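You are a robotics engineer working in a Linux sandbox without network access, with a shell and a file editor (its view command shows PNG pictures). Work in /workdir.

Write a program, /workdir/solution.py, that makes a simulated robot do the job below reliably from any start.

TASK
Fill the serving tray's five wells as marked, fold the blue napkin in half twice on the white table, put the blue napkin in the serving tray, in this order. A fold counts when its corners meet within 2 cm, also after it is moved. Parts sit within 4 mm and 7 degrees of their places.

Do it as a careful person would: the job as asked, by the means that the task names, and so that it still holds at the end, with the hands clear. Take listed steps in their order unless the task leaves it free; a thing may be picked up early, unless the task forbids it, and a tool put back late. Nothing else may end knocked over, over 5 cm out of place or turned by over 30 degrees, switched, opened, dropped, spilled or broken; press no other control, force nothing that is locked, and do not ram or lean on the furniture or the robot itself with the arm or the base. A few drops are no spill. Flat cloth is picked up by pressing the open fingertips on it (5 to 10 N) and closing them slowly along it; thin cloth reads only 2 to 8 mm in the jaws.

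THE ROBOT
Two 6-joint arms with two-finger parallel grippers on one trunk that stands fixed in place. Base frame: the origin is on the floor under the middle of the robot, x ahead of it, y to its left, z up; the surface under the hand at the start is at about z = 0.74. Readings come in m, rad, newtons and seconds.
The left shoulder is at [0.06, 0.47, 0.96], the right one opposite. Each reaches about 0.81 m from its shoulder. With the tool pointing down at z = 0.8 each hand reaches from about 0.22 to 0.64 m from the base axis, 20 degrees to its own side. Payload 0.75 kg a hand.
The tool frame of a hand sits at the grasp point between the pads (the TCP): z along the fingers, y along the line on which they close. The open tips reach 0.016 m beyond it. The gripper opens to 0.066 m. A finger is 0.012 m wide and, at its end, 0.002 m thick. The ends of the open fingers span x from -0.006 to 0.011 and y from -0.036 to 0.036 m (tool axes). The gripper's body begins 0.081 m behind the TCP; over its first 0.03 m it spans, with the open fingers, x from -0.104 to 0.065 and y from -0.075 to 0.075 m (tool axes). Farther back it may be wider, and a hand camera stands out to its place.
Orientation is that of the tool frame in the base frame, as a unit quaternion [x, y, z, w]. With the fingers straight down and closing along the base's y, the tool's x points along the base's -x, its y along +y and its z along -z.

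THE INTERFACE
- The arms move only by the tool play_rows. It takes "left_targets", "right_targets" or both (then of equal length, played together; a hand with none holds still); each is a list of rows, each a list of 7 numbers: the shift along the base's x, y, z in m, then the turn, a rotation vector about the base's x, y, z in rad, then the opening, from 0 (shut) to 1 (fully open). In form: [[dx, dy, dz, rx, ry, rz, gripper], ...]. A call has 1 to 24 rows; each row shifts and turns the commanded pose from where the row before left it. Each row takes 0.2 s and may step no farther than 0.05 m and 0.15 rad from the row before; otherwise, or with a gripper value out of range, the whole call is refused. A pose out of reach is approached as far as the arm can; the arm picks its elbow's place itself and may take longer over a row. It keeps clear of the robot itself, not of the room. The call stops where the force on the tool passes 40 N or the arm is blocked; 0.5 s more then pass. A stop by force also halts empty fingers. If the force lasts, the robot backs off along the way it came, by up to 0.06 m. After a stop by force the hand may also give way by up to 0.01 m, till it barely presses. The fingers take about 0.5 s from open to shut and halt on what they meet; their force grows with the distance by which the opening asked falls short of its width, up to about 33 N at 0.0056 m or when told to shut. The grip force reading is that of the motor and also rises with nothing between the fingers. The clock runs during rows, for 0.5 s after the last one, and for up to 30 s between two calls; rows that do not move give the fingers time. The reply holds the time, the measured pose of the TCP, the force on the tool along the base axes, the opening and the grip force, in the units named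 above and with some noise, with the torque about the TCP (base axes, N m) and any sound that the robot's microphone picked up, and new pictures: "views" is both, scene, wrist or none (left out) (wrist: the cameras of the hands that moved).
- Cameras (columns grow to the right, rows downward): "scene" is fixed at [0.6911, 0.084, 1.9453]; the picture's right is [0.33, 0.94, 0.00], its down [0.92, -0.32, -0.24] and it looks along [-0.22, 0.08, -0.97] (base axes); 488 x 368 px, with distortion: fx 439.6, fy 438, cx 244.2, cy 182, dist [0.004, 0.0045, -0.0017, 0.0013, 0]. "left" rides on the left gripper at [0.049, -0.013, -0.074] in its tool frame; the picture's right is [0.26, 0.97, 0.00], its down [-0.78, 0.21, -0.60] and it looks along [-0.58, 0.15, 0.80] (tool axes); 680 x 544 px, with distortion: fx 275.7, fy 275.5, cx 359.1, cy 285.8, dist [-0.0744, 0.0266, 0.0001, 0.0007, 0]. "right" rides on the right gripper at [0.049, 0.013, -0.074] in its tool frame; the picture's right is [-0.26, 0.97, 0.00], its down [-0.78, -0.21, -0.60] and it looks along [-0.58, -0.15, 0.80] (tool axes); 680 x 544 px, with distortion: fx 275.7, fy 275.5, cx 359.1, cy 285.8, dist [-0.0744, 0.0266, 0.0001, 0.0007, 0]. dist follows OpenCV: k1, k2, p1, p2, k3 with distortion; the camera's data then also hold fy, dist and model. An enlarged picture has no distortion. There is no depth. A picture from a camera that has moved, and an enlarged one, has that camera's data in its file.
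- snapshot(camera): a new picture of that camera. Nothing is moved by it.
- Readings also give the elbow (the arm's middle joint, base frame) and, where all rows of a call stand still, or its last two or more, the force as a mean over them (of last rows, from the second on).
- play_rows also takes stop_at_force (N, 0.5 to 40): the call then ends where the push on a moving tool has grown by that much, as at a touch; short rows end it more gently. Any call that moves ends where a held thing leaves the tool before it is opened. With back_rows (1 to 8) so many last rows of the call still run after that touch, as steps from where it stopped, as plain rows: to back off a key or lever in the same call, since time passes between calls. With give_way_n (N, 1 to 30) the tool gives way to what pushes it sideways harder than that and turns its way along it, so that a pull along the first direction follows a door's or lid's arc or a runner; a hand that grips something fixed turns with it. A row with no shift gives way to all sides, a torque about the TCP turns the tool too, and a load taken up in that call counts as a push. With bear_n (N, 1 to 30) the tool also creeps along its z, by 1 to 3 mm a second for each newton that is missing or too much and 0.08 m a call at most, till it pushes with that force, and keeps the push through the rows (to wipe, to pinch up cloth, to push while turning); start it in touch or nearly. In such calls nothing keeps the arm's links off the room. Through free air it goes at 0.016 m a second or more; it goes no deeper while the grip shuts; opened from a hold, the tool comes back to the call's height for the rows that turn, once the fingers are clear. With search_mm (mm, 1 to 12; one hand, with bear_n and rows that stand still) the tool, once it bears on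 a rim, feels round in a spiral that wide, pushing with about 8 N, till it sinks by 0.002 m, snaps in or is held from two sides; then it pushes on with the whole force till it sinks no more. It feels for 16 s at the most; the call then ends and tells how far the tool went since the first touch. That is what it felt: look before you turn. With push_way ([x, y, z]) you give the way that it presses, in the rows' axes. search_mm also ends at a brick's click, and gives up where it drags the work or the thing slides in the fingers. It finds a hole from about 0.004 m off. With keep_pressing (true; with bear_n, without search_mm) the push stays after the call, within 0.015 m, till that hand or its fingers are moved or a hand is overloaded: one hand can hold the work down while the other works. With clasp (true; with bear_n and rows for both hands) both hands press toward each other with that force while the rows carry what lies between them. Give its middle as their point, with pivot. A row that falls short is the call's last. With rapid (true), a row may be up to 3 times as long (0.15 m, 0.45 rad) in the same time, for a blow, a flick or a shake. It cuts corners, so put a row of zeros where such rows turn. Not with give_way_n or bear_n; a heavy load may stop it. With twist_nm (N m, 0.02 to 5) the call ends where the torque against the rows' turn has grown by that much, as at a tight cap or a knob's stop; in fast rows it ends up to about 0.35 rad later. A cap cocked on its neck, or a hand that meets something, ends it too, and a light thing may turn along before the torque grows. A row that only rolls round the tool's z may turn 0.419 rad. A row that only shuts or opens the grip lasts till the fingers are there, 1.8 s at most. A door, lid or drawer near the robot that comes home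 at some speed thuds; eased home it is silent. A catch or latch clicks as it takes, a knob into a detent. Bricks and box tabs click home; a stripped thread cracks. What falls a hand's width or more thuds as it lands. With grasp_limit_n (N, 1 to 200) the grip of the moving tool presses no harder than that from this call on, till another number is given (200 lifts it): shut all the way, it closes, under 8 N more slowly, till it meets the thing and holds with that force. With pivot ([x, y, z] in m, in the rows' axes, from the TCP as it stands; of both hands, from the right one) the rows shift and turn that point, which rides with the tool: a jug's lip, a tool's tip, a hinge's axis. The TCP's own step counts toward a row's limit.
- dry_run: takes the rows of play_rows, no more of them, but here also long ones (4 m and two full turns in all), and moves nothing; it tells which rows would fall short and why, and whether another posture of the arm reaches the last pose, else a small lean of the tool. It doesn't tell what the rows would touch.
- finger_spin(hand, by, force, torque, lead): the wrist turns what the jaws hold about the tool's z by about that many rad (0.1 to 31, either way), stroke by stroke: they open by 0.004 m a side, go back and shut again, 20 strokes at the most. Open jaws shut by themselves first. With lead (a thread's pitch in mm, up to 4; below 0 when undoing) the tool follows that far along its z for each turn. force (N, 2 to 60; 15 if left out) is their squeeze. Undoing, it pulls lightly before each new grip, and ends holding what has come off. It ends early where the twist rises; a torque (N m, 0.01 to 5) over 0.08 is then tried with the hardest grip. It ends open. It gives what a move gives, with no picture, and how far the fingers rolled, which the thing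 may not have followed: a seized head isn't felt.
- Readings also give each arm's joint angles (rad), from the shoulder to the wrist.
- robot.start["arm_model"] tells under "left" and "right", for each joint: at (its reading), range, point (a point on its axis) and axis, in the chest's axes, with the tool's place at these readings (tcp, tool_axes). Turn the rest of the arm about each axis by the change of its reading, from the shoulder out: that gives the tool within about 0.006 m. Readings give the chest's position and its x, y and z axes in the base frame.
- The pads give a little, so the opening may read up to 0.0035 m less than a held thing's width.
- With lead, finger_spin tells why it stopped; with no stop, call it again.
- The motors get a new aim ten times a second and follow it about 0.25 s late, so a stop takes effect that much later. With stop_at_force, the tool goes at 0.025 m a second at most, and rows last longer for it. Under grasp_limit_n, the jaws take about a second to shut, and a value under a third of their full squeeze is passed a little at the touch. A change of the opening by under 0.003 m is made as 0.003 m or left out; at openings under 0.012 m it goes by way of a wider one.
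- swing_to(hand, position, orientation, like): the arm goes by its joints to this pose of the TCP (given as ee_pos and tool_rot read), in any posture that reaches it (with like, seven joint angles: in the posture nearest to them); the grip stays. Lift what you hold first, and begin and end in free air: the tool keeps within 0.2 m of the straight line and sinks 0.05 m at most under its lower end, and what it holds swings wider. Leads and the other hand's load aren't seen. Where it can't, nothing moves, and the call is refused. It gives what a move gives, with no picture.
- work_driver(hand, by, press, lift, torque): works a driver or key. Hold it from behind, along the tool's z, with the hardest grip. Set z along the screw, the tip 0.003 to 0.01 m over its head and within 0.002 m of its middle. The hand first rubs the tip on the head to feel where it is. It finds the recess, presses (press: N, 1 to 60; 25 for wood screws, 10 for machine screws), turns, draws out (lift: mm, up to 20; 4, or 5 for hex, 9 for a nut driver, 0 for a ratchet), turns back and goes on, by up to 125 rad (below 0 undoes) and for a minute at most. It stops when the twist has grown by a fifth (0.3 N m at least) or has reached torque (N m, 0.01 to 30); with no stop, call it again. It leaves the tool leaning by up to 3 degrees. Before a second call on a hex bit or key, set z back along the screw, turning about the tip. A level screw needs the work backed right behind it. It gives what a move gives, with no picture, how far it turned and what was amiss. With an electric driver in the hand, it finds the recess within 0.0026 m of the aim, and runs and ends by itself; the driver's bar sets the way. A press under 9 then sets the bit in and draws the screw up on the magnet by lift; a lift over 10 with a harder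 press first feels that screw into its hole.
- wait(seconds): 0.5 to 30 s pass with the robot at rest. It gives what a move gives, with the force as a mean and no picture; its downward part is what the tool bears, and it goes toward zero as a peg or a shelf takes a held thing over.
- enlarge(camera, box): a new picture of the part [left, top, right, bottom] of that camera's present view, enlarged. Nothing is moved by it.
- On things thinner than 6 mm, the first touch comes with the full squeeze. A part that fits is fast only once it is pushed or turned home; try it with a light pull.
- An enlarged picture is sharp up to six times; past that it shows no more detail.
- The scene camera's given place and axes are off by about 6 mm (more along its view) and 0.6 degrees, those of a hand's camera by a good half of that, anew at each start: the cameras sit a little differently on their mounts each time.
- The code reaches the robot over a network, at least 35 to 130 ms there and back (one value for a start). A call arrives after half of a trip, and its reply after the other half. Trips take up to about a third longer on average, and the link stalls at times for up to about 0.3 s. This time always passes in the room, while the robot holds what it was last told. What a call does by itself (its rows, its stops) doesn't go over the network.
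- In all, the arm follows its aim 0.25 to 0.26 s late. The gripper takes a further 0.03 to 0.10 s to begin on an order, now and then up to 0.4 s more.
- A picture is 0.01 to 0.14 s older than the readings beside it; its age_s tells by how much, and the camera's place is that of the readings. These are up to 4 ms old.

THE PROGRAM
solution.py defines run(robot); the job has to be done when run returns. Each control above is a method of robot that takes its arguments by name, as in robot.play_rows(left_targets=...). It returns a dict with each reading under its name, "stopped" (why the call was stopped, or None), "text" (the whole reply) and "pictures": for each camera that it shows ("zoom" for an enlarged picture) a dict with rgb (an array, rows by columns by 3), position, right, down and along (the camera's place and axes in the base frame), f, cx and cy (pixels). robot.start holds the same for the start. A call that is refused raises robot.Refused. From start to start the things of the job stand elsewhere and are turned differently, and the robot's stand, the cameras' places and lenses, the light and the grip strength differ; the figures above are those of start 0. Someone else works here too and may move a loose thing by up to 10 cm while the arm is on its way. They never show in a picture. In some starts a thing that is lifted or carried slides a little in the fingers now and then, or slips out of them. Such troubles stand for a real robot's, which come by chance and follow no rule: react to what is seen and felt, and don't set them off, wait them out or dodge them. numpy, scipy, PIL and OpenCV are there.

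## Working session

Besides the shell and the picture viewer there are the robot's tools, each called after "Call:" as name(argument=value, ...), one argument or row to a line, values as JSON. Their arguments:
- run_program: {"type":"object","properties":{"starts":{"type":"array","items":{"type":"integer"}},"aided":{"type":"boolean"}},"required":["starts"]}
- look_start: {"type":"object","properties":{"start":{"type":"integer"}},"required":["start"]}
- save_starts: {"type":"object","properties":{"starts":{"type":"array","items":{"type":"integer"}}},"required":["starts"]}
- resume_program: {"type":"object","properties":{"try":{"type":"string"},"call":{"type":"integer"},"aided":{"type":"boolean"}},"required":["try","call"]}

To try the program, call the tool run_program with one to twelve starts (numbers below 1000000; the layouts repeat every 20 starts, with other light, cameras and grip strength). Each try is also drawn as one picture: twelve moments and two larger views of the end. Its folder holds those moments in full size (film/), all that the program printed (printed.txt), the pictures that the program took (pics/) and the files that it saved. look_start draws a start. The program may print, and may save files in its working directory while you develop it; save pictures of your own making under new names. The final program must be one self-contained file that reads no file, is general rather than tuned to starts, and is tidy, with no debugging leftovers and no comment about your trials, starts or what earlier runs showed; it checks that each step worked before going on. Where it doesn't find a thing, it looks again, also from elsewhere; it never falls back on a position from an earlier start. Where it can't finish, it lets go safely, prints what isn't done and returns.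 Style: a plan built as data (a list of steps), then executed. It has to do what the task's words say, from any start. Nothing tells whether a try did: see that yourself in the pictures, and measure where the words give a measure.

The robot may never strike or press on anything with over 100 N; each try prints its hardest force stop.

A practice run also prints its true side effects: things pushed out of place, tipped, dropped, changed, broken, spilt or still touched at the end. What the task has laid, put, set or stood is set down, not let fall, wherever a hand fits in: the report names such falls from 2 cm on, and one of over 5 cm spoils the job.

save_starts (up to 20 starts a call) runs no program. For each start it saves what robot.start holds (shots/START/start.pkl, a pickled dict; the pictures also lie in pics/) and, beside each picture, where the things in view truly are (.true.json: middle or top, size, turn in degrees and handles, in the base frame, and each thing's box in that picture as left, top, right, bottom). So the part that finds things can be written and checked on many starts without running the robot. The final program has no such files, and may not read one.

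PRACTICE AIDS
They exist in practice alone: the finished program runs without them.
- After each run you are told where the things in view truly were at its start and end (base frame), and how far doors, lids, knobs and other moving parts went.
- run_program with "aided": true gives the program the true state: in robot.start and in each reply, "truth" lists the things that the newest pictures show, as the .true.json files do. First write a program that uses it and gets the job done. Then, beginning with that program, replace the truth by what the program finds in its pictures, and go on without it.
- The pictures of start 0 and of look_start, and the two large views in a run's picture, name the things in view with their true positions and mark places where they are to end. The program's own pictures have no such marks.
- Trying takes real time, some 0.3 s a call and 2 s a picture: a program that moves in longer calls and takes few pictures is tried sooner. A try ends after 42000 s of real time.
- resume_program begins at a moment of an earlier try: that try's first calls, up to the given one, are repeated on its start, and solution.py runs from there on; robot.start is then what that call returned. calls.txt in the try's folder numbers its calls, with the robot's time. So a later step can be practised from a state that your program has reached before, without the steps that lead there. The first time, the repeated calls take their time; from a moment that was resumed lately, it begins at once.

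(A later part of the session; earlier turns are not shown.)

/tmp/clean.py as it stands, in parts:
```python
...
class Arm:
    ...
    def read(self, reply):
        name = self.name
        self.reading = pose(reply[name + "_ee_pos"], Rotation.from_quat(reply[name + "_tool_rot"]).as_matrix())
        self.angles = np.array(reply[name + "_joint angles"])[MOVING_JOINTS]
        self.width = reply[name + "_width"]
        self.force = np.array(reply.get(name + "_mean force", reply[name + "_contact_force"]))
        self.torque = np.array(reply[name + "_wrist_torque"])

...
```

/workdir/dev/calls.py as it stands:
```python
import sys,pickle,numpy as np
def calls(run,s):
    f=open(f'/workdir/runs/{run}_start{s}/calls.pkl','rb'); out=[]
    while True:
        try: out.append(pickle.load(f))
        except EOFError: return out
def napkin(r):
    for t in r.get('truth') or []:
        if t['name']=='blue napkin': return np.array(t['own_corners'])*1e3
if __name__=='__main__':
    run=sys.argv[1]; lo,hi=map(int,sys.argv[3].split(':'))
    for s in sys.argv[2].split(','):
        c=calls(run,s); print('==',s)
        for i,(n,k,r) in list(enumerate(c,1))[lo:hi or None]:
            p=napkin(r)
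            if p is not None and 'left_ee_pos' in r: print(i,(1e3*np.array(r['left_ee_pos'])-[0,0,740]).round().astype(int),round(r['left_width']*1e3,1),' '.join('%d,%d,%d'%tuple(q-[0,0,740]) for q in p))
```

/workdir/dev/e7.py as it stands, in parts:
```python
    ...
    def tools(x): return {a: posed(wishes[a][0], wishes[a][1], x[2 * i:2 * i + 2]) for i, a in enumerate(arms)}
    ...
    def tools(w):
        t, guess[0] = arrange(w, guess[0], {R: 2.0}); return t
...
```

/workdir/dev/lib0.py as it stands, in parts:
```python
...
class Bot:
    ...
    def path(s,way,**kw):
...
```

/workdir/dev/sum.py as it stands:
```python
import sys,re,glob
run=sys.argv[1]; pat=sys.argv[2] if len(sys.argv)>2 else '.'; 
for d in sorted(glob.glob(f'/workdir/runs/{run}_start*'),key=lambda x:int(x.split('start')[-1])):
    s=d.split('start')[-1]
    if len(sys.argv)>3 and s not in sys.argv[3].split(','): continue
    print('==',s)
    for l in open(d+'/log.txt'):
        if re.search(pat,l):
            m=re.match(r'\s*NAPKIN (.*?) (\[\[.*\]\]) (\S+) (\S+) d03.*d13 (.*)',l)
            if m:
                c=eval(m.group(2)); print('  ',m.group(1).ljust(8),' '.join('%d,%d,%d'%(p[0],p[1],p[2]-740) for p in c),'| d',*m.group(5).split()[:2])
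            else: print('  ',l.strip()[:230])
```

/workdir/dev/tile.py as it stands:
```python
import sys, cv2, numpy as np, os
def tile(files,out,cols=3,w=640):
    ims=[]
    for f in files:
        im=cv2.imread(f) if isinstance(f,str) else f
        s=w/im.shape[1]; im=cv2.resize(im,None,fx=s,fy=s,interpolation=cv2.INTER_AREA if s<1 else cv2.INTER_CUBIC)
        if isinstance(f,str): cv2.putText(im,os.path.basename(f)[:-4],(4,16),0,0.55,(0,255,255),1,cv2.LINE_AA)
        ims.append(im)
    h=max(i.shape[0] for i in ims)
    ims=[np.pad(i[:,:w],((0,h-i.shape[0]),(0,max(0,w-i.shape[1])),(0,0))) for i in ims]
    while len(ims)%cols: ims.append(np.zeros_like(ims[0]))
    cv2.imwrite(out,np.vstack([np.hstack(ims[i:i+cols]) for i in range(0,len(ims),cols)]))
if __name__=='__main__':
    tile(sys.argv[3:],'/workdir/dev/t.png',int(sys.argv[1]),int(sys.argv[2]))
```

```bash
cd /workdir && python3 dev/sum.py 039 'VARIANT|SPREAD (left off|before|END)|FINAL|TROUBLE|CRASH|FOLD2|closed left' | cut -c1-200
```

```text
== 40
   VARIANT {'rtail': 0.0, 'lead': 0.012, 'spine': 0.04, 'tilt': 0.157, 'lag': 0.005, 'more': 0.012}
   closed left [-1.7  0.2  1.1] [ 0.3 -0.1  0.5] WIDTH 2.0
   SPREAD left off 14 [[10, -6, 1], [1, 1, 1], [-1, -1, 1], [-3, -10, 2]] at [540, -44] top 0.765 0.27
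   FOLD2 misses closed, open [[21, -21], [16, 10]]
   SPREAD before carry 14 [[-8, 8, 1], [-1, -1, 1], [1, 1, 1], [5, 9, 2]] at [540, -44] top 0.765 0.27
   closed left [2.9 1.4 2.6] [-0.1 -0.1 -0.1] WIDTH 11.4
   SPREAD END 13 [[-7, -5, 7], [-1, -1, 7], [1, 1, 7], [6, -4, 8]] at [708, 253] top 0.769 0.27
   FINAL seated 4 margins [22, 11] [57, 26] sides [182, 189]
   TROUBLE a part has left its well
== 41
   VARIANT {'rtail': 0.0, 'lead': 0.012, 'spine': 0.047, 'tilt': 0.157, 'lag': 0.005, 'more': 0.012}
   TROUBLE the juice glass is not in its well
   closed left [ 1.6 -0.6  3.9] [-0.4 -0.7 -0.1] WIDTH 2.0
   SPREAD left off 19 [[15, -10, 1], [0, 2, 1], [0, -2, 1], [3, -10, 2]] at [543, -80] top 0.76 0.26
   FOLD2 misses closed, open [[14, -21], [15, -7]]
   SPREAD before carry 19 [[-13, 12, 1], [0, -2, 1], [0, 2, 1], [-1, 10, 2]] at [543, -80] top 0.76 0.26
   closed left [ 5.2 -1.   3.2] [-0.4 -0.7 -0.1] WIDTH 3.1
   SPREAD END 20 [[-12, -15, 7], [0, -1, 7], [0, 1, 8], [2, -18, 9]] at [528, 279] top 0.77 0.27
   FINAL seated 4 margins [56, 6] [30, 30] sides [190, 188]
   TROUBLE a part has left its well
== 43
   VARIANT {'rtail': 0.0, 'lead': 0.02, 'spine': 0.04, 'tilt': 0.157, 'lag': 0.005, 'more': 0.012}
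   TROUBLE the pepper shaker is not in its well
   closed left [1.6 2.1 2.5] [-0.3  0.   0.8] WIDTH 2.1
   SPREAD left off 17 [[10, -12, 1], [0, 2, 1], [0, -2, 1], [-2, -14, 1]] at [541, -74] top 0.76 0.26
   FOLD2 misses closed, open [[14, -14], [15, 0]]
   SPREAD before carry 17 [[-8, 14, 1], [0, -1, 1], [0, 1, 1], [4, 13, 1]] at [541, -74] top 0.76 0.26
   closed left [3.6 1.5 2.7] [-0.3 -0.4  0. ] WIDTH 10.8
   SPREAD END 13 [[-7, -5, 7], [0, 0, 7], [0, 0, 8], [6, -2, 9]] at [624, 269] top 0.78 0.26
   FINAL seated 4 margins [68, 22] [32, 22] sides [185, 182]
   TROUBLE a part has left its well
== 44
   VARIANT {'rtail': 0.0, 'lead': 0.02, 'spine': 0.047, 'tilt': 0.157, 'lag': 0.005, 'more': 0.012}
   closed left [0.4 1.5 2.4] [ 0.   0.3 -0.5] WIDTH 1.8
   SPREAD left off 11 [[5, -3, 2], [1, 2, 1], [-1, -2, 1], [-6, -4, 2]] at [545, -71] top 0.765 0.27
   FOLD2 misses closed, open [[12, 2], [14, 3]]
   SPREAD before carry 11 [[-5, 3, 2], [-1, -2, 1], [1, 2, 1], [6, 4, 2]] at [545, -71] top 0.765 0.27
   closed left [4.  1.3 3. ] [-0.2 -0.4 -0.1] WIDTH 2.7
   SPREAD END 23 [[-12, -20, 9], [0, 0, 7], [0, 0, 8], [0, -21, 9]] at [481, 240] top 0.768 0.27
   FINAL seated 5 margins [62, 11] [27, 28] sides [187, 190]
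== 46
   VARIANT {'rtail': 0.0, 'lead': 0.012, 'spine': 0.04, 'tilt': 0.157, 'lag': 0.005, 'more': 0.012}
   closed left [0.6 2.4 2.8] [ 0.   0.3 -0.1] WIDTH 2.1
   SPREAD left off 16 [[7, -4, 1], [1, 1, 1], [-1, -1, 1], [-8, -7, 2]] at [533, -94] top 0.77 0.27
   FOLD2 misses closed, open [[16, -3], [16, 2]]
   SPREAD before carry 16 [[-7, 5, 1], [-1, -1, 1], [1, 1, 1], [9, 6, 2]] at [533, -94] top 0.77 0.27
   closed left [3.3 1.1 4.9] [-0.2 -0.4 -0.2] WIDTH 11.1
   SPREAD END 16 [[-11, -4, 7], [-1, 0, 7], [1, 0, 7], [5, -3, 8]] at [522, 258] top 0.771 0.27
   FINAL seated 5 margins [61, 17] [34, 24] sides [188, 186]
== 47
   VARIANT {'rtail': 0.0, 'lead': 0.012, 'spine': 0.047, 'tilt': 0.157, 'lag': 0.005, 'more': 0.012}
   closed left [-1.4 -1.1  3.6] [ 0.1  0.2 -0.7] WIDTH 1.9
   SPREAD left off 11 [[9, -3, 2], [0, 2, 1], [0, -2, 1], [-1, -7, 2]] at [538, -73] top 0.767 0.27
   FOLD2 misses closed, open [[18, -22], [16, 6]]
   SPREAD before carry 11 [[-8, 5, 2], [0, -1, 1], [0, 1, 1], [3, 6, 2]] at [538, -73] top 0.767 0.27
   closed left [2.9 1.  4.4] [-0.2 -0.5 -0.8] WIDTH 4.2
   SPREAD END 18 [[-6, -13, 8], [0, 1, 7], [0, -1, 7], [11, -9, 9]] at [497, 313] top 0.769 0.27
   FINAL seated 4 margins [88, 31] [9, 6] sides [184, 193]
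   TROUBLE a part has left its well
== 49
   VARIANT {'rtail': 0.0, 'lead': 0.02, 'spine': 0.04, 'tilt': 0.157, 'lag': 0.005, 'more': 0.012}
   closed left [ 0.4 -1.5  3.3] [-0.1 -0.3 -0.2] WIDTH 1.6
   SPREAD left off 15 [[12, -9, 2], [1, 1, 1], [-1, -1, 1], [4, -9, 1]] at [465, -83] top 0.76 0.27
   FOLD2 misses closed, open [[10, -11], [13, -11]]
   SPREAD before carry 15 [[-11, 9, 2], [-1, -1, 1], [1, 1, 1], [-3, 9, 1]] at [465, -83] top 0.76 0.27
   closed left [0.7 4.5 3.2] [ 0.4  0.4 -0.1] WIDTH 10.8
   SPREAD END 17 [[-16, -3, 8], [-1, 0, 7], [1, 0, 8], [-5, -3, 8]] at [453, 243] top 0.766 0.27
   FINAL seated 5 margins [53, 7] [33, 21] sides [194, 183]
== 50
   VARIANT {'rtail': 0.0, 'lead': 0.02, 'spine': 0.047, 'tilt': 0.157, 'lag': 0.005, 'more': 0.012}
   closed left [-0.2 -2.7  3.8] [-0.  -0.3  0.3] WIDTH 4.2
   SPREAD left off 12 [[8, -5, 3], [1, 2, 1], [-1, -2, 1], [-4, -7, 3]] at [539, -79] top 0.761 0.27
   FOLD2 misses closed, open [[15, -14], [15, 5]]
   SPREAD before carry 12 [[-7, 7, 3], [-1, -2, 1], [1, 2, 1], [5, 6, 3]] at [539, -79] top 0.761 0.27
   closed left [ 3.  -0.1  5. ] [-0.  -0.2 -0.3] WIDTH 11.9
   SPREAD END 11 [[-10, -4, 7], [-1, 0, 7], [1, 0, 7], [2, -4, 9]] at [675, 214] top 0.771 0.27
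   FINAL seated 5 margins [50, 3] [46, 38] sides [187, 185]
== 54
   VARIANT {'rtail': 0.0, 'lead': 0.012, 'spine': 0.04, 'tilt': 0.157, 'lag': 0.005, 'more': 0.012}
   closed left [-1.4  1.1  1.5] [ 0.4  0.1 -0.1] WIDTH 2.3
   SPREAD left off 12 [[8, -6, 1], [1, 2, 1], [-1, -2, 1], [-3, -8, 2]] at [529, -50] top 0.766 0.26
   FOLD2 misses closed, open [[16, -17], [16, 4]]
   SPREAD before carry 12 [[-7, 8, 1], [-1, -2, 1], [1, 2, 1], [5, 8, 2]] at [529, -50] top 0.766 0.26
   closed left [2.1 0.5 2.7] [-0.3 -0.4  0.3] WIDTH 11.1
   SPREAD END 9 [[-3, 0, 9], [0, 0, 7], [0, 0, 8], [6, -3, 9]] at [600, 347] top 0.771 0.26
   FINAL seated 5 margins [75, 30] [16, 3] sides [183, 185]
== 57
   VARIANT {'rtail': 0.0, 'lead': 0.012, 'spine': 0.047, 'tilt': 0.157, 'lag': 0.005, 'more': 0.012}
   closed left [3.3 3.2 1.9] [0.1 0.  1. ] WIDTH 2.0
   TROUBLE the napkin's closed corner is not caught
== 58
   VARIANT {'rtail': 0.0, 'lead': 0.02, 'spine': 0.04, 'tilt': 0.157, 'lag': 0.005, 'more': 0.012}
   closed left [-0.5 -0.9  3.4] [ 0.1 -0.3 -0.7] WIDTH 4.6
   SPREAD left off 12 [[11, -3, 2], [1, 2, 1], [-1, -2, 1], [1, -3, 2]] at [496, -89] top 0.764 0.27
   FOLD2 misses closed, open [[11, 12], [12, -6]]
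   SPREAD before carry 12 [[-11, 2, 2], [-1, -2, 1], [1, 2, 1], [-1, 3, 2]] at [496, -89] top 0.764 0.27
   closed left [5.4 4.2 3.3] [0.  0.  0.1] WIDTH 11.1
   SPREAD END 16 [[-14, -6, 8], [-1, 0, 7], [1, 0, 7], [-4, -6, 8]] at [485, 223] top 0.769 0.27
   FINAL seated 5 margins [38, 3] [51, 41] sides [193, 184]
== 59
   VARIANT {'rtail': 0.0, 'lead': 0.02, 'spine': 0.047, 'tilt': 0.157, 'lag': 0.005, 'more': 0.012}
   closed left [ 2.5 -0.5  3.8] [-0.2 -0.5 -0. ] WIDTH 2.5
   SPREAD left off 19 [[4, -15, 2], [0, 4, 1], [0, -4, 1], [-4, -14, 1]] at [546, -54] top 0.768 0.26
   FOLD2 misses closed, open [[8, -10], [10, 0]]
   SPREAD before carry 19 [[-3, 16, 2], [-1, -3, 1], [1, 3, 1], [5, 14, 1]] at [546, -54] top 0.768 0.26
   closed left [2.8 0.8 4.8] [-0.3 -0.5  0.2] WIDTH 10.4
   SPREAD END 9 [[-3, 1, 9], [0, -1, 7], [0, 1, 7], [6, -1, 8]] at [652, 234] top 0.771 0.26
   FINAL seated 5 margins [22, 24] [67, 23] sides [183, 188]
```

```bash
cd /workdir && cat dev/t38.py; python3 dev/t38.py 039 | cut -c1-220 | head -150
```

```text
import sys,re,glob; sys.path.insert(0,'/workdir/dev')
from calls import calls
import numpy as np
WX={'glass':-0.11246,'dip':-0.04316,'butter':0.02012,'salt':0.07341,'pepper':0.12135}
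run=sys.argv[1]; only=sys.argv[2] if len(sys.argv)>2 else 'fail'
for d in sorted(glob.glob(f'/workdir/runs/{run}_start*'),key=lambda x:int(x.split('start')[-1])):
    s=int(d.split('start')[-1]); c=calls(run,s); call=0; rows=[]
    for l in open(d+'/log.txt'):
        m=re.match(r'\[(\d+)\].*?e(\[.*?\]) F(\[.*?\])',l)
        if m: call=int(m.group(1)); e,F=m.group(2),m.group(3)
        if 'grips' in l:
            if rows and only=='all': print(s,name,'OK ',' | '.join(rows[-3:]))
            rows=[]; g=l.strip()
        m=re.match(r'\s*foot (\w+) (\w+) (\[.*\])',l)
        if m:
            name=[k for k in WX if k in l][0]
            tr=c[call-1][2].get('truth') or []
            p=[t for t in tr if name in t['name']]
            rows.append(f"{m.group(3)}" + (f" z{round(1e3*(p[0]['foot_top_z'][0]-0.772))} t{p[0]['tilt']}" if p else ' ?')); 
        if 'NOT SEATED' in l:
            print(s,call,l.strip()[11:50],'|',re.search(r'lean \S+',g).group(0),' | '.join(rows[-3:]),'e',e,'F',F); rows=[]
40 11 the butter pot or the tray has moved | lean 28.0  e [-0.5  1.3 -1.6] F [ 2. -1.  4.]
40 61 the dip pot or the tray has moved | lean 0.0 [ 3.4 -0.5 17. ] z13 t12 | [ 1.2 -0.7 15.9] z12 t11 e [ 0.4 -0.6  0.7] F [-7.  5.  1.]
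40 87 the dip pot or the tray has moved | lean 0.0  e [1.  1.8 1.9] F [-0.  1.  2.]
40 104 the salt shaker or the tray has moved | lean 0.0  e [2.9 1.3 3.8] F [ 2. -0.  3.]
41 62 the pepper shaker or the tray has moved | lean 16.0  e [ 0.6 -1.   0.6] F [ 3. -1.  3.]
41 80 the pepper shaker or the tray has moved | lean 43.0 [-0.2  3.  18.5] z17 t8 e [-0.2  0.4 -1.9] F [-1.  0.  1.]
41 139 the juice glass or the tray has moved | lean 16.0 [ 9.  -0.7  9.9] z-2 t4 | [4.4 0.3 9.6] z-3 t7 | [2.7 0.4 8.7] z-4 t7 e [-14.7   2.6 -33. ] F [-4. -0. -0.]
43 53 the pepper shaker or the tray has moved | lean 43.0 [ 1.3  0.6 17.3] z17 t2 e [-1.3  0.1 -2.2] F [-3.  2.  1.]
43 73 the pepper shaker or the tray has moved | lean 38.0  e [-2.3 -5.3  2.3] F [ 2. -1.  3.]
43 95 the pepper shaker or the tray has moved | lean 43.0 [ 2.4  1.1 17.5] z17 t5 | [-0.6  0.3  9.7] z9 t5 e [-1.3  0.5 -1.7] F [-10.   5.   3.]
43 115 the pepper shaker or the tray has moved | lean 38.0  e [ 2.3 -0.1  2.7] F [ 2. -0.  2.]
43 136 the pepper shaker or the tray has moved | lean 43.0 [ 2.7  2.1 19. ] z19 t2 e [0.2 0.3 2.1] F [-0.  0.  2.]
43 157 the pepper shaker or the tray has moved | lean 38.0  e [ 2.2 -2.7  2.3] F [ 3. -1.  3.]
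43 181 the pepper shaker or the tray has moved | lean 33.0 [ 0.4 -0.2  9.6] z10 t1 | [ 0.8 -0.6  8.7] z8 t1 | [-0.4  0.9  2.4] z2 t1 e [ 0.3 -0.6  3.4] F [-3.  0.  0.]
46 72 the dip pot is caught on the rim | lean 16.0 [ 0.  -0.9 -1.9] z-7 t11 | [-0.1  0.7  3.1] z-2 t11 | [ 0.7 -0.5 -1.6] z-7 t11 e [ 0.6 -0.3  3.2] F [-3. -0.  2.]
46 103 the pepper shaker or the tray has moved | lean 16.0  e [3.3 0.3 7.5] F [ 2. -0.  3.]
49 69 the juice glass or the tray has moved | lean 0.0  e [1.2 1.  0.6] F [ 1. -0.  2.]
50 38 the dip pot is caught on the rim | lean 33.0 [-1.   1.   2.6] z1 t4 | [ 1.9 -1.4  3. ] z1 t4 | [ 2.7 -0.2 -0.1] z-2 t3 e [ 2.2 -0.2  5. ] F [-0. -0.  1.]
50 81 the salt shaker is caught on the rim | lean 33.0 [-1.4 -0.2  3.1] z2 t5 | [-0.  -0.4  3.1] z1 t6 | [ 1.5 -0.1 -1.6] z-3 t6 e [ 1.5 -0.   3.3] F [-3. -0.  2.]
58 29 the butter pot or the tray has moved | lean 0.0  e [-0.  -2.4 -1.6] F [-6. -1. -1.]
59 35 the salt shaker or the tray has moved | lean 0.0  e [0.6 1.6 1.4] F [ 2. -1.  3.]
59 52 the salt shaker or the tray has moved | lean 0.0  e [3.7 3.1 2.5] F [ 2. -1.  3.]
```

```bash
cd /workdir && for s in 41 44 47 50 54; do echo == $s; awk '/STEP lay the/,/STEP check/' runs/039_start$s/log.txt | grep -E 'SPREAD|NAPKIN|^\[|room' | cut -c1-190 | tail -22; done
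```

```text
== 41
[245] t=479.9 (1047) | l [ 240.5  560.  1000. ] e[ 0.4 -0.   0. ] F[-5. -2. -5.] w45.6 | r [ 239.9 -500.  1000. ] e[ 0.  -0.1  0.1] F[ 0. -2. -4.] w44.2 
[248] t=483.7 (1053) | l [ 239.6  561.6 1001.2] e[-0.5  1.6  1.3] F[4. 5. 3.] w45.6 | r [ 240.  -499.  1000.9] e[0.1 0.9 1. ] F[5. 2. 2.] w44.2 
SPREAD before carry 19 [[-13, 12, 1], [0, -2, 1], [0, 2, 1], [-1, 10, 2]] at [543, -80] top 0.76 0.26
[251] t=487.9 (1059) | l [430.3  67.3 855.8] e[-1.4 -0.   0.5] F[-8.  9.  1.] w63.6 
[252] t=489.1 (1060) | l [434.3  63.1 783. ] e[1.8 1.9 0.1] F[-7.  8.  3.] w63.6 
[253] t=492.2 (1064) | l [434.1  59.6 762.5] e[  1.5  -1.7 -20.4] F[-5.  7.  6.] w64.1 
[254] t=495.6 (1083) | l [447.   21.8 759.1] e[ 4.8 -0.9  1.7] F[-3.  6.  5.] w3.1 
    NAPKIN closed [[544, -97, 741], [531, -93, 741], [532, -96, 742], [532, -97, 742]] 0.772 0.24 d03 d12 d01 d23 d02 d13 12 3 14 1 12 4
    room 38 [35, 49, 62, 62, 62, 62, 62, 62, 62, 62, 62, 62, 62, 62, 62, 62, 62, 62, 62, 62, 62, 62, 62, 62, 62, 62, 62, 62, 62, 62, 62, 62, 57, 47, 37, 28, 18]
[255] t=498.8 (1101) | l [437.6 115.  820.9] e[-3.6 -6.9  2.9] F[10. -9. -4.] w2.8 
SPREAD towing 15 [[13, 8, 1], [0, 2, 1], [0, -2, 2], [-1, 6, 3]] at [524, 0] top 0.831 0.21
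[256] t=501.6 (1116) | l [444.  238.5 820.4] e[-2.7 -4.6  2.4] F[ 8. -7. -3.] w2.8 
SPREAD towing 15 [[13, 6, 1], [0, 2, 1], [0, -2, 2], [0, 6, 3]] at [517, 114] top 0.829 0.22
[257] t=504.2 (1132) | l [463.4 345.6 820.9] e[-2.3 -5.   2.9] F[ 9. -4. -3.] w3.1 
SPREAD towing 22 [[16, 12, 10], [0, 1, 1], [0, -1, 2], [-1, 14, 11]] at [518, 199] top 0.83 0.22
[258] t=506.8 (1148) | l [483.5 444.9 778.2] e[-1.4 -4.3  4.2] F[-4. -0.  2.] w3.1 
SPREAD towing 21 [[16, 13, 7], [0, 1, 7], [0, -1, 8], [2, 19, 9]] at [528, 279] top 0.79 0.25
[259] t=508.2 (1155) | l [484.2 463.5 777.4] e[-2.2 -1.2 -0.6] F[-9. -1.  2.] w39.5 
    NAPKIN opened [[529, 296, 747], [514, 285, 747], [514, 283, 748], [516, 302, 749]] 0.77 0.27 d03 d12 d01 d23 d02 d13 14 2 19 19 20 17
[260] t=510.1 (1157) | l [483.3 462.8 859.1] e[-3.1 -1.9  1.1] F[-1.  0. -4.] w39.5 
== 44
[154] t=287.6 (807) | l [240.3 560.  999.1] e[ 0.6  0.3 -0.4] F[-1.  1.  1.] w45.9 | r [ 239.7 -501.3  999. ] e[ 0.9 -0.4  0.3] F[ 1. -2. -2.] w44.4 
[157] t=289.8 (810) | l [239.2 559.2 999.3] e[-0.4 -0.4 -0.1] F[ 1.  2. -2.] w45.9 | r [ 239.1 -501.5  999.1] e[ 0.3 -0.6  0.4] F[ 0. -2. -2.] w44.4 
SPREAD before carry 11 [[-5, 3, 2], [-1, -2, 1], [1, 2, 1], [6, 4, 2]] at [545, -71] top 0.765 0.27
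[160] t=294.1 (815) | l [435.2  89.9 855.1] e[-0.1  0.4 -0.4] F[-8.  8.  0.] w64.2 
[161] t=295.2 (816) | l [439.4  85.1 784.2] e[0.2 1.4 0.8] F[-7.  8.  2.] w64.2 
[162] t=298.4 (819) | l [441.2  83.9 763.1] e[  1.8   0.1 -20.2] F[-7.  8.  6.] w64.5 
[163] t=301.8 (839) | l [449.9  46.1 759.6] e[ 4.3 -0.1  1.5] F[-8. 10.  7.] w2.7 
    NAPKIN closed [[557, -85, 741], [549, -88, 741], [549, -94, 741], [546, -87, 742]] 0.769 0.25 d03 d12 d01 d23 d02 d13 11 6 9 8 12 3
    room 38 [35, 50, 62, 62, 62, 62, 62, 62, 62, 62, 62, 62, 62, 62, 62, 62, 62, 62, 62, 62, 62, 62, 62, 62, 62, 62, 62, 57, 47, 38, 28, 18]
[164] t=304.8 (858) | l [411.4 120.4 820.8] e[-2.3 -8.6  3.2] F[ 8. -9. -4.] w2.4 
SPREAD towing 18 [[8, 14, 2], [0, 3, 1], [0, -3, 1], [-3, 10, 2]] at [513, 18] top 0.831 0.21
[165] t=307.4 (875) | l [391.1 219.  819.2] e[-0.2 -4.4  1.4] F[ 7. -7. -4.] w2.4 
SPREAD towing 19 [[9, 14, 2], [0, 3, 1], [0, -3, 1], [-2, 11, 3]] at [483, 101] top 0.829 0.22
[166] t=309.8 (888) | l [405.  315.4 820.8] e[-0.1 -5.3  3.1] F[ 6. -4. -4.] w2.4 
SPREAD towing 28 [[11, 10, 26], [0, 1, 2], [0, -1, 3], [0, 9, 26]] at [475, 182] top 0.83 0.21
[167] t=312.2 (901) | l [423.  403.7 776.2] e[-0.7 -5.   2.4] F[ 1. -1.  3.] w2.4 
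SPREAD towing 25 [[14, 20, 8], [1, 0, 7], [-1, 0, 8], [3, 21, 9]] at [480, 240] top 0.786 0.25
[168] t=313.6 (907) | l [423.4 422.6 776.6] e[-0.7 -0.7  0.9] F[ 8. -2. -4.] w40.2 
    NAPKIN opened [[501, 259, 749], [488, 240, 747], [488, 240, 748], [490, 261, 749]] 0.768 0.27 d03 d12 d01 d23 d02 d13 11 1 23 21 23 21
[169] t=315.4 (909) | l [423.3 422.3 857.3] e[-0.9 -1.1  1.7] F[-1.  1. -5.] w40.2 
== 47
[136] t=272.4 (708) | l [239.2 560.  999.7] e[-0.6 -0.2 -0.2] F[ 2. -0. -3.] w45.9 | r [ 239.2 -499.7 1000.4] e[-0.3 -0.1  0.7] F[ 4. -2.  3.] w44.2 
[139] t=274.7 (712) | l [ 240.   561.  1000.6] e[0.3 0.8 0.8] F[2. 4. 0.] w45.9 | r [ 239.1 -499.2  998.8] e[-0.5  0.4 -0.9] F[-2.  1. -0.] w44.2 
SPREAD before carry 11 [[-8, 5, 2], [0, -1, 1], [0, 1, 1], [3, 6, 2]] at [538, -73] top 0.767 0.27
[142] t=279.3 (717) | l [410.4  69.7 856.3] e[-1.4 -0.1  1.2] F[-7.  9.  1.] w62.8 
[143] t=280.5 (718) | l [413.2  64.4 782.7] e[ 0.5  0.6 -0.1] F[-8.  8.  2.] w62.8 
[144] t=283.7 (721) | l [414.7  62.3 763.5] e[  1.8  -1.6 -19.2] F[-4.  5.  6.] w63.3 
[145] t=287.0 (740) | l [427.5  26.9 760.2] e[2.  0.9 1.7] F[-7. 10.  7.] w4.2 
    NAPKIN closed [[548, -85, 742], [544, -86, 741], [544, -90, 741], [537, -88, 742]] 0.778 0.24 d03 d12 d01 d23 d02 d13 11 4 4 7 6 7
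    room 42 [35, 49, 62, 62, 62, 62, 62, 62, 62, 70, 78, 87, 95, 104, 104, 104, 111, 111, 111, 111, 111, 111, 111, 103, 94, 86, 77, 69, 62, 62, 62, 62, 62, 59, 49, 38, 28, 18]
[146] t=290.3 (760) | l [412.3 119.6 819.3] e[-0.6 -6.4  1.4] F[  8. -10.  -3.] w2.4 
SPREAD towing 12 [[5, 5, 1], [0, 2, 1], [0, -2, 1], [-6, 1, 2]] at [514, 18] top 0.84 0.2
[147] t=293.1 (778) | l [406.2 241.9 868.8] e[-0.4 -5.1  1.4] F[ 8. -6. -2.] w2.4 
SPREAD towing 18 [[6, 10, 2], [1, 1, 1], [-1, -1, 1], [-12, 7, 3]] at [481, 149] top 0.885 0.15
[148] t=296.0 (805) | l [414.  363.7 821.5] e[-0.8 -3.9  3.6] F[ 2. -0.  2.] w2.4 
SPREAD towing 17 [[3, 10, 35], [-1, -1, 43], [1, 1, 43], [-12, 7, 41]] at [515, 289] top 0.838 0.16
[149] t=298.6 (825) | l [425.9 465.5 777.2] e[ 1.3 -5.8  3.3] F[-7. -2.  3.] w2.4 
SPREAD towing 18 [[7, 13, 8], [-1, -1, 7], [1, 1, 7], [-11, 10, 9]] at [497, 313] top 0.803 0.24
[150] t=300.1 (836) | l [425.4 485.4 776.8] e[-1.2 -0.  -0.1] F[-7. -1.  3.] w40.4 
    NAPKIN opened [[511, 333, 748], [504, 320, 747], [505, 321, 747], [494, 330, 749]] 0.769 0.27 d03 d12 d01 d23 d02 d13 17 1 15 14 13 14
[151] t=302.2 (838) | l [424.7 484.4 857.8] e[-2.  -1.1  0.9] F[ 0.  1. -5.] w40.4 
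== 50
[221] t=419.6 (1043) | l [240.9 559.4 999.2] e[ 1.5 -0.6 -0. ] F[2. 2. 4.] w45.8 | r [ 239.9 -499.3  999.8] e[-0.1  0.4  0. ] F[ 0. -1. -4.] w43.7 
[224] t=421.8 (1047) | l [239.5 558.8 998. ] e[ 0.1 -1.2 -1.2] F[5. 2. 2.] w45.8 | r [ 240.  -499.5 1000.2] e[-0.   0.2  0.4] F[-2.  2. -3.] w43.7 
SPREAD before carry 12 [[-7, 7, 3], [-1, -2, 1], [1, 2, 1], [5, 6, 3]] at [539, -79] top 0.761 0.27
[227] t=426.1 (1052) | l [420.6  75.  856.9] e[-3.6  1.5  2.3] F[-8.  7.  1.] w64.0 
[228] t=427.3 (1053) | l [428.1  66.4 782. ] e[ 3.6 -1.1 -0.3] F[-8.  8.  3.] w64.0 
[229] t=430.4 (1056) | l [427.1  63.7 764.2] e[  2.9  -3.5 -18.2] F[0. 1. 6.] w64.4 
[230] t=433.8 (1074) | l [436.8  28.2 760.8] e[1.4 1.7 1.6] F[-7. 10.  7.] w11.9 
    NAPKIN closed [[540, -97, 748], [532, -92, 741], [531, -96, 741], [528, -101, 744]] 0.765 0.25 d03 d12 d01 d23 d02 d13 13 4 12 7 11 10
    room 37 [35, 56, 62, 62, 62, 62, 62, 62, 62, 62, 62, 62, 62, 62, 62, 62, 62, 62, 62, 62, 62, 62, 62, 62, 62, 62, 62, 62, 57, 47, 37, 28, 18]
[231] t=437.0 (1093) | l [520.2  97.5 820.6] e[-2.2 -6.   3.3] F[-5.  3.  1.] w11.5 
SPREAD towing 13 [[9, -8, 1], [2, 2, 1], [-2, -2, 2], [-4, -4, 3]] at [541, -54] top 0.817 0.22
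[232] t=439.6 (1108) | l [597.1 185.1 821.5] e[-1.1 -5.2  4. ] F[-14.   6.   0.] w11.5 
SPREAD towing 13 [[9, -8, 1], [2, 2, 1], [-2, -2, 1], [-2, -3, 2]] at [606, 33] top 0.823 0.22
[233] t=442.1 (1120) | l [615.2 285.1 811.7] e[-4.5 -7.  -5.6] F[-7.  1. -2.] w11.5 
SPREAD towing 12 [[11, -1, 1], [2, 1, 1], [-2, -1, 1], [-1, 1, 2]] at [658, 126] top 0.813 0.24
[234] t=444.7 (1135) | l [619.2 381.9 779.7] e[-1.3 -2.4  6.4] F[ 1. -2.  3.] w11.5 
SPREAD towing 11 [[10, 2, 7], [1, 0, 7], [-1, 0, 8], [-1, 3, 9]] at [675, 215] top 0.779 0.26
[235] t=446.1 (1142) | l [624.  398.9 779.7] e[ 1.2 -2.9  0.7] F[-15.   1.   3.] w40.6 
    NAPKIN opened [[675, 216, 747], [666, 214, 747], [664, 214, 747], [664, 218, 749]] 0.771 0.27 d03 d12 d01 d23 d02 d13 11 2 9 4 11 5
[236] t=447.9 (1147) | l [623.2 398.5 857.5] e[ 0.4 -3.2 -1.4] F[ 0. -1. -4.] w40.6 
== 54
[146] t=286.5 (712) | l [241.4 559.9 999.1] e[ 1.3 -0.  -0.8] F[1. 0. 2.] w46.4 | r [ 239.  -500.  1000.2] e[-0.8 -0.7  0.5] F[ 2. -2.  0.] w44.1 
[149] t=288.8 (715) | l [240.2 560.7 999.9] e[ 0.1  0.8 -0. ] F[5. 2. 1.] w46.4 | r [ 239.5 -498.1  999.5] e[-0.3  1.1 -0.1] F[ 3. -0.  2.] w44.1 
SPREAD before carry 12 [[-7, 8, 1], [-1, -2, 1], [1, 2, 1], [5, 8, 2]] at [529, -50] top 0.766 0.26
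[152] t=292.8 (720) | l [402.5  95.2 854.5] e[-1.2 -0.7 -0.1] F[-7.  8.  1.] w58.4 
[153] t=294.0 (721) | l [405.2  90.  783.3] e[0.7 0.1 1. ] F[-6.  6.  2.] w58.4 
[154] t=297.1 (725) | l [406.2  88.  762.3] e[  1.7  -1.7 -20. ] F[-4.  6.  6.] w58.8 
[155] t=300.5 (744) | l [416.9  55.7 758.5] e[1.8 0.8 0.6] F[-7. 10.  7.] w11.1 
    NAPKIN closed [[539, -86, 741], [532, -77, 741], [531, -82, 741], [529, -88, 742]] 0.765 0.25 d03 d12 d01 d23 d02 d13 10 5 11 6 9 11
    room 44 [35, 53, 62, 62, 62, 62, 62, 67, 76, 85, 94, 103, 112, 112, 112, 112, 112, 112, 112, 104, 104, 104, 104, 95, 86, 77, 68, 62, 62, 62, 62, 62, 61, 50, 39, 29, 18]
[156] t=303.9 (764) | l [474.1 149.1 835.1] e[ 1.4 -5.2  3. ] F[10. -9. -2.] w10.5 
SPREAD towing 11 [[6, -8, 1], [2, 1, 1], [-2, -1, 1], [-5, -6, 2]] at [529, 20] top 0.833 0.2
[157] t=306.8 (786) | l [519.5 262.5 871.2] e[-1.4 -6.6  3.8] F[12. -6. -2.] w10.5 
SPREAD towing 11 [[8, 1, 2], [1, 2, 1], [-1, -2, 1], [-3, 1, 2]] at [589, 164] top 0.868 0.17
[158] t=309.6 (814) | l [515.7 377.  819.8] e[-1.2 -5.9  1.8] F[10. -3. -3.] w10.5 
SPREAD towing 10 [[6, 5, 65], [-1, 0, 63], [1, 0, 64], [-5, 4, 66]] at [618, 247] top 0.819 0.23
[159] t=312.2 (835) | l [483.5 483.6 779.4] e[-0.5 -5.5  5.4] F[ 1. -2.  4.] w10.7 
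SPREAD towing 9 [[3, 2, 9], [1, 0, 7], [-1, 0, 8], [-7, 2, 9]] at [600, 347] top 0.783 0.25
[160] t=313.6 (844) | l [481.4 501.2 778. ] e[-0.1 -2.2 -1.1] F[ 8.  0. -4.] w39.6 
    NAPKIN opened [[601, 336, 749], [598, 335, 747], [598, 335, 748], [592, 337, 749]] 0.772 0.26 d03 d12 d01 d23 d02 d13 9 1 4 6 3 7
[161] t=315.4 (849) | l [482.  501.6 860.1] e[ 0.5 -1.8  1. ] F[-0. -0. -4.] w39.6 
```

```bash
cd /workdir && cat dev/pic2.py; python3 dev/pic2.py 4 500 039:44:left:162,163,164,167 039:54:left:154,155,156,159 039:41:left:253,254,255,258
```

```text
"""usage: pic2.py COLS WIDTH run:starts:kind:call,call ... (pictures by my call number, nearest at or after)"""
import sys, glob, os, cv2, numpy as np; sys.path.insert(0,'/workdir/dev')
from tile import tile
from calls import calls
def files(run,s,kind):
    d=f'/workdir/runs/{run}_start{s}/pics/'
    ids=sorted({int(os.path.basename(x).split('_')[0]) for x in glob.glob(d+'*.png')})[1:]
    withpics=[i for i,(n,k,r) in enumerate(calls(run,s),1) if n in('snapshot','enlarge') or k.get('views') not in (None,'none')]
    if len(ids)!=len(withpics): print('count mismatch',len(ids),len(withpics))
    return {c:f for c,i in zip(withpics,ids) for f in [f'{d}{i:03d}_{kind}.png'] if os.path.exists(f)}
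if __name__=='__main__':
    ims=[]
    for a in sys.argv[3:]:
        run,starts,kind,idx=a.split(':')
        for s in starts.split(','):
            fs=files(run,s,kind)
            for i in map(int,idx.split(',')):
                c=min(x for x in fs if x>=i) if i>=0 else sorted(fs)[i]
                im=cv2.LUT(cv2.imread(fs[c]),((np.arange(256)/255)**0.8*255).astype('uint8')); cv2.putText(im,f's{s} {c} {kind}',(4,24),0,0.8*im.shape[1]/680,(0,255,255),2,cv2.LINE_AA); ims.append(im)
    tile(ims,'/workdir/dev/t.png',int(sys.argv[1]),int(sys.argv[2]))
```

View /workdir/dev/t.png

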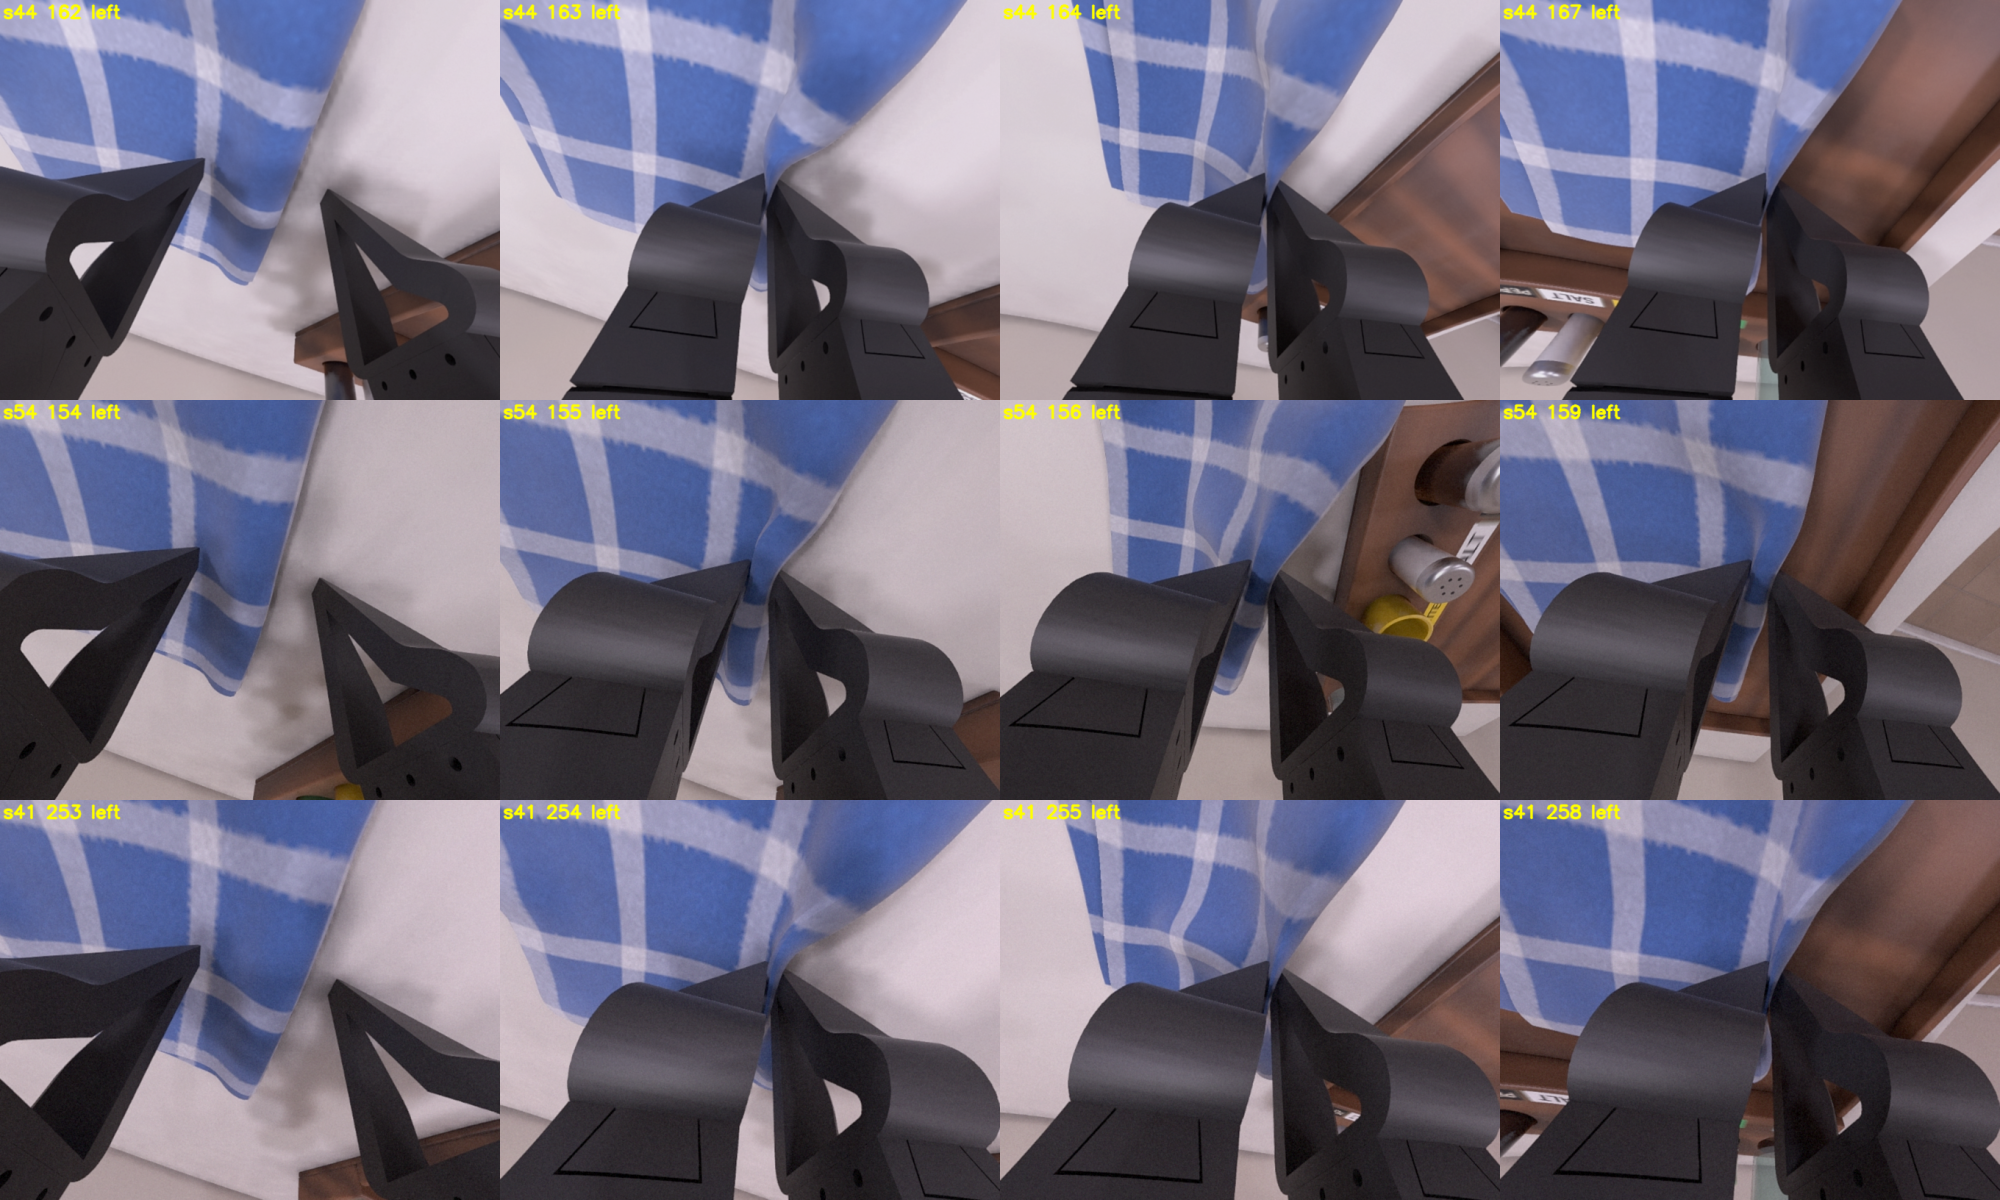

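```bash
cd /workdir && cat dev/calls.py | head -20; cat > dev/t43.py <<'EOF'
"""transport nips: anchor finger's place on the layers against the width held and the shift"""
import sys,re,glob; sys.path.insert(0,'/workdir/dev')
from calls import calls
import numpy as np
from scipy.spatial.transform import Rotation as R
def cs(c,i):
    while True:
        for t in c[i][2].get('truth') or []:
            if t['name']=='blue napkin': return 1e3*np.array(t['own_corners'])
        i-=1
rows=[]
for run in sys.argv[1:]:
  for d in sorted(glob.glob(f'/workdir/runs/{run}_start*'),key=lambda x:int(x.split('start')[-1])):
    s=int(d.split('start')[-1]); c=calls(run,s); L=open(d+'/log.txt').read().split('\n'); call=0; off=None; tools={}; on=False
    for n,l in enumerate(L):
        m=re.match(r'\[(\d+)\].*?\| l \[(.*?)\]',l)
        if m: call=int(m.group(1)); tools[call]=np.array(m.group(2).split(),float)
        elif re.match(r'\[(\d+)\]',l): call=int(re.match(r'\[(\d+)\]',l).group(1))
        m=re.match(r'SPREAD left off.*at (\[.*?\])',l)
        if m: off=np.array(eval(m.group(1)))-cs(c,call-1)[1:3].mean(0)[:2]
        if off is not None and 'closed left' in l:
            k=call-1; r=c[k-1][2]; A=R.from_quat(r['left_tool_rot']).as_matrix(); w=1e3*r['left_width']
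            tips=[tools[k]+A@np.array([3.5,sg*w/2,16]) for sg in(-1,1)]; tips.sort(key=lambda t:t[1]); a=tips[0][:2]-off
            y=(tips[1]-tips[0])[:2]; y/=np.linalg.norm(y); x=np.array([y[1],-y[0]])
            c0=cs(c,k-2)[:,:2]; dist=(a-c0)@y; wid=float(l.split('WIDTH')[1])
            nxt=[i for i in range(call,len(c)) if c[i][2].get('left_width',0)>0.03][0]; c3=cs(c,nxt)[:,:2]
            rel=lambda q:(q-q[1:3].mean(0))
            rows.append((181-dist[0],run,s,wid,181-dist[[3,1,2]],((c0[1:3].mean(0)-a)@x),(rel(c3)-rel(c0))[[0,3]]@y))
for r in sorted(rows,key=lambda r:r[0]): print(f'top {r[0]:5.0f}',r[1],f's{r[2]:<3d} w {r[3]:5.1f}','T_L,B_R,T_R',r[4].round(),'x',round(r[5]),'shift',r[6].round())
EOF
python3 dev/t43.py 036 038 039
```

```text
import sys,pickle,numpy as np
def calls(run,s):
    f=open(f'/workdir/runs/{run}_start{s}/calls.pkl','rb'); out=[]
    while True:
        try: out.append(pickle.load(f))
        except EOFError: return out
def napkin(r):
    for t in r.get('truth') or []:
        if t['name']=='blue napkin': return np.array(t['own_corners'])*1e3
if __name__=='__main__':
    run=sys.argv[1]; lo,hi=map(int,sys.argv[3].split(':'))
    for s in sys.argv[2].split(','):
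        c=calls(run,s); print('==',s)
        for i,(n,k,r) in list(enumerate(c,1))[lo:hi or None]:
            p=napkin(r)
            if p is not None and 'left_ee_pos' in r: print(i,(1e3*np.array(r['left_ee_pos'])-[0,0,740]).round().astype(int),round(r['left_width']*1e3,1),' '.join('%d,%d,%d'%tuple(q-[0,0,740]) for q in p))
top    31 038 s17  w  11.6 T_L,B_R,T_R [32. 41. 36.] x 73 shift [-1.  1.]
top    31 036 s0   w   9.5 T_L,B_R,T_R [30. 44. 40.] x 74 shift [20.  4.]
top    32 039 s49  w  10.8 T_L,B_R,T_R [32. 42. 41.] x 77 shift [12. 13.]
top    32 039 s40  w  11.4 T_L,B_R,T_R [32. 42. 39.] x 71 shift [10. 15.]
top    35 039 s46  w  11.1 T_L,B_R,T_R [35. 42. 39.] x 77 shift [ 5. 10.]
top    36 038 s0   w  10.6 T_L,B_R,T_R [36. 41. 38.] x 74 shift [1. 0.]
top    36 038 s17  w  10.4 T_L,B_R,T_R [38. 46. 41.] x 72 shift [1. 1.]
top    36 038 s4   w   3.9 T_L,B_R,T_R [34. 41. 35.] x 85 shift [10. 10.]
top    36 038 s9   w   5.3 T_L,B_R,T_R [35. 39. 38.] x 78 shift [ 8. 10.]
top    36 039 s54  w  11.1 T_L,B_R,T_R [37. 46. 42.] x 80 shift [ 8. 11.]
top    37 038 s0   w  11.0 T_L,B_R,T_R [39. 43. 42.] x 77 shift [-1.  0.]
top    37 038 s6   w   3.1 T_L,B_R,T_R [38. 36. 32.] x 75 shift [7. 5.]
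top    37 036 s1   w   8.8 T_L,B_R,T_R [36. 52. 46.] x 90 shift [10. 13.]
top    38 039 s59  w  10.4 T_L,B_R,T_R [40. 57. 50.] x 79 shift [13. 17.]
top    38 036 s19  w   4.3 T_L,B_R,T_R [31. 44. 40.] x 81 shift [16.  7.]
top    38 038 s14  w   2.7 T_L,B_R,T_R [35. 40. 36.] x 81 shift [9. 5.]
top    38 036 s9   w   9.9 T_L,B_R,T_R [33. 44. 42.] x 81 shift [9. 4.]
top    38 036 s18  w  10.8 T_L,B_R,T_R [37. 38. 35.] x 77 shift [-4.  4.]
top    39 039 s58  w  11.1 T_L,B_R,T_R [38. 43. 40.] x 76 shift [6. 9.]
top    39 036 s14  w  10.7 T_L,B_R,T_R [38. 43. 39.] x 84 shift [-1.  2.]
top    39 036 s4   w   8.4 T_L,B_R,T_R [33. 47. 42.] x 88 shift [8. 4.]
top    40 038 s18  w   6.8 T_L,B_R,T_R [39. 42. 40.] x 78 shift [1. 8.]
top    41 038 s19  w   3.9 T_L,B_R,T_R [40. 43. 38.] x 73 shift [9. 8.]
top    41 038 s10  w   6.1 T_L,B_R,T_R [40. 37. 34.] x 81 shift [ 8. 10.]
top    41 036 s7   w   2.4 T_L,B_R,T_R [38. 43. 41.] x 84 shift [24.  5.]
top    43 038 s7   w   3.6 T_L,B_R,T_R [42. 45. 42.] x 85 shift [4. 3.]
top    43 038 s18  w   3.6 T_L,B_R,T_R [41. 40. 38.] x 81 shift [4. 0.]
top    44 039 s43  w  10.8 T_L,B_R,T_R [44. 58. 55.] x 98 shift [18. 15.]
top    44 036 s3   w  11.0 T_L,B_R,T_R [42. 49. 46.] x 103 shift [-4.  0.]
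top    45 038 s6   w   3.6 T_L,B_R,T_R [44. 37. 32.] x 78 shift [12.  2.]
top    45 039 s44  w   2.7 T_L,B_R,T_R [45. 51. 46.] x 86 shift [20. 24.]
top    45 039 s50  w  11.9 T_L,B_R,T_R [46. 54. 50.] x 83 shift [ 7. 10.]
top    47 039 s47  w   4.2 T_L,B_R,T_R [46. 53. 50.] x 87 shift [15. 18.]
top    47 038 s3   w   9.0 T_L,B_R,T_R [40. 46. 43.] x 96 shift [-0.  0.]
top    48 039 s41  w   3.1 T_L,B_R,T_R [49. 60. 57.] x 86 shift [20. 27.]
top    48 038 s9   w   6.8 T_L,B_R,T_R [48. 42. 41.] x 78 shift [-0.  0.]
top    50 038 s1   w   8.8 T_L,B_R,T_R [50. 41. 35.] x 89 shift [17.  2.]
top    51 038 s19  w   3.5 T_L,B_R,T_R [49. 45. 40.] x 76 shift [6. 6.]
top    54 038 s7   w   4.0 T_L,B_R,T_R [50. 51. 48.] x 86 shift [2. 4.]
top    55 038 s10  w   3.4 T_L,B_R,T_R [55. 42. 40.] x 88 shift [5. 3.]
top    57 038 s4   w   3.4 T_L,B_R,T_R [54. 52. 47.] x 87 shift [13.  8.]
top    57 038 s3   w   2.3 T_L,B_R,T_R [49. 55. 52.] x 97 shift [5. 6.]
top    58 038 s14  w   3.8 T_L,B_R,T_R [45. 47. 44.] x 84 shift [-2.  1.]
top    63 038 s1   w   8.4 T_L,B_R,T_R [47. 36. 31.] x 87 shift [1. 0.]
```

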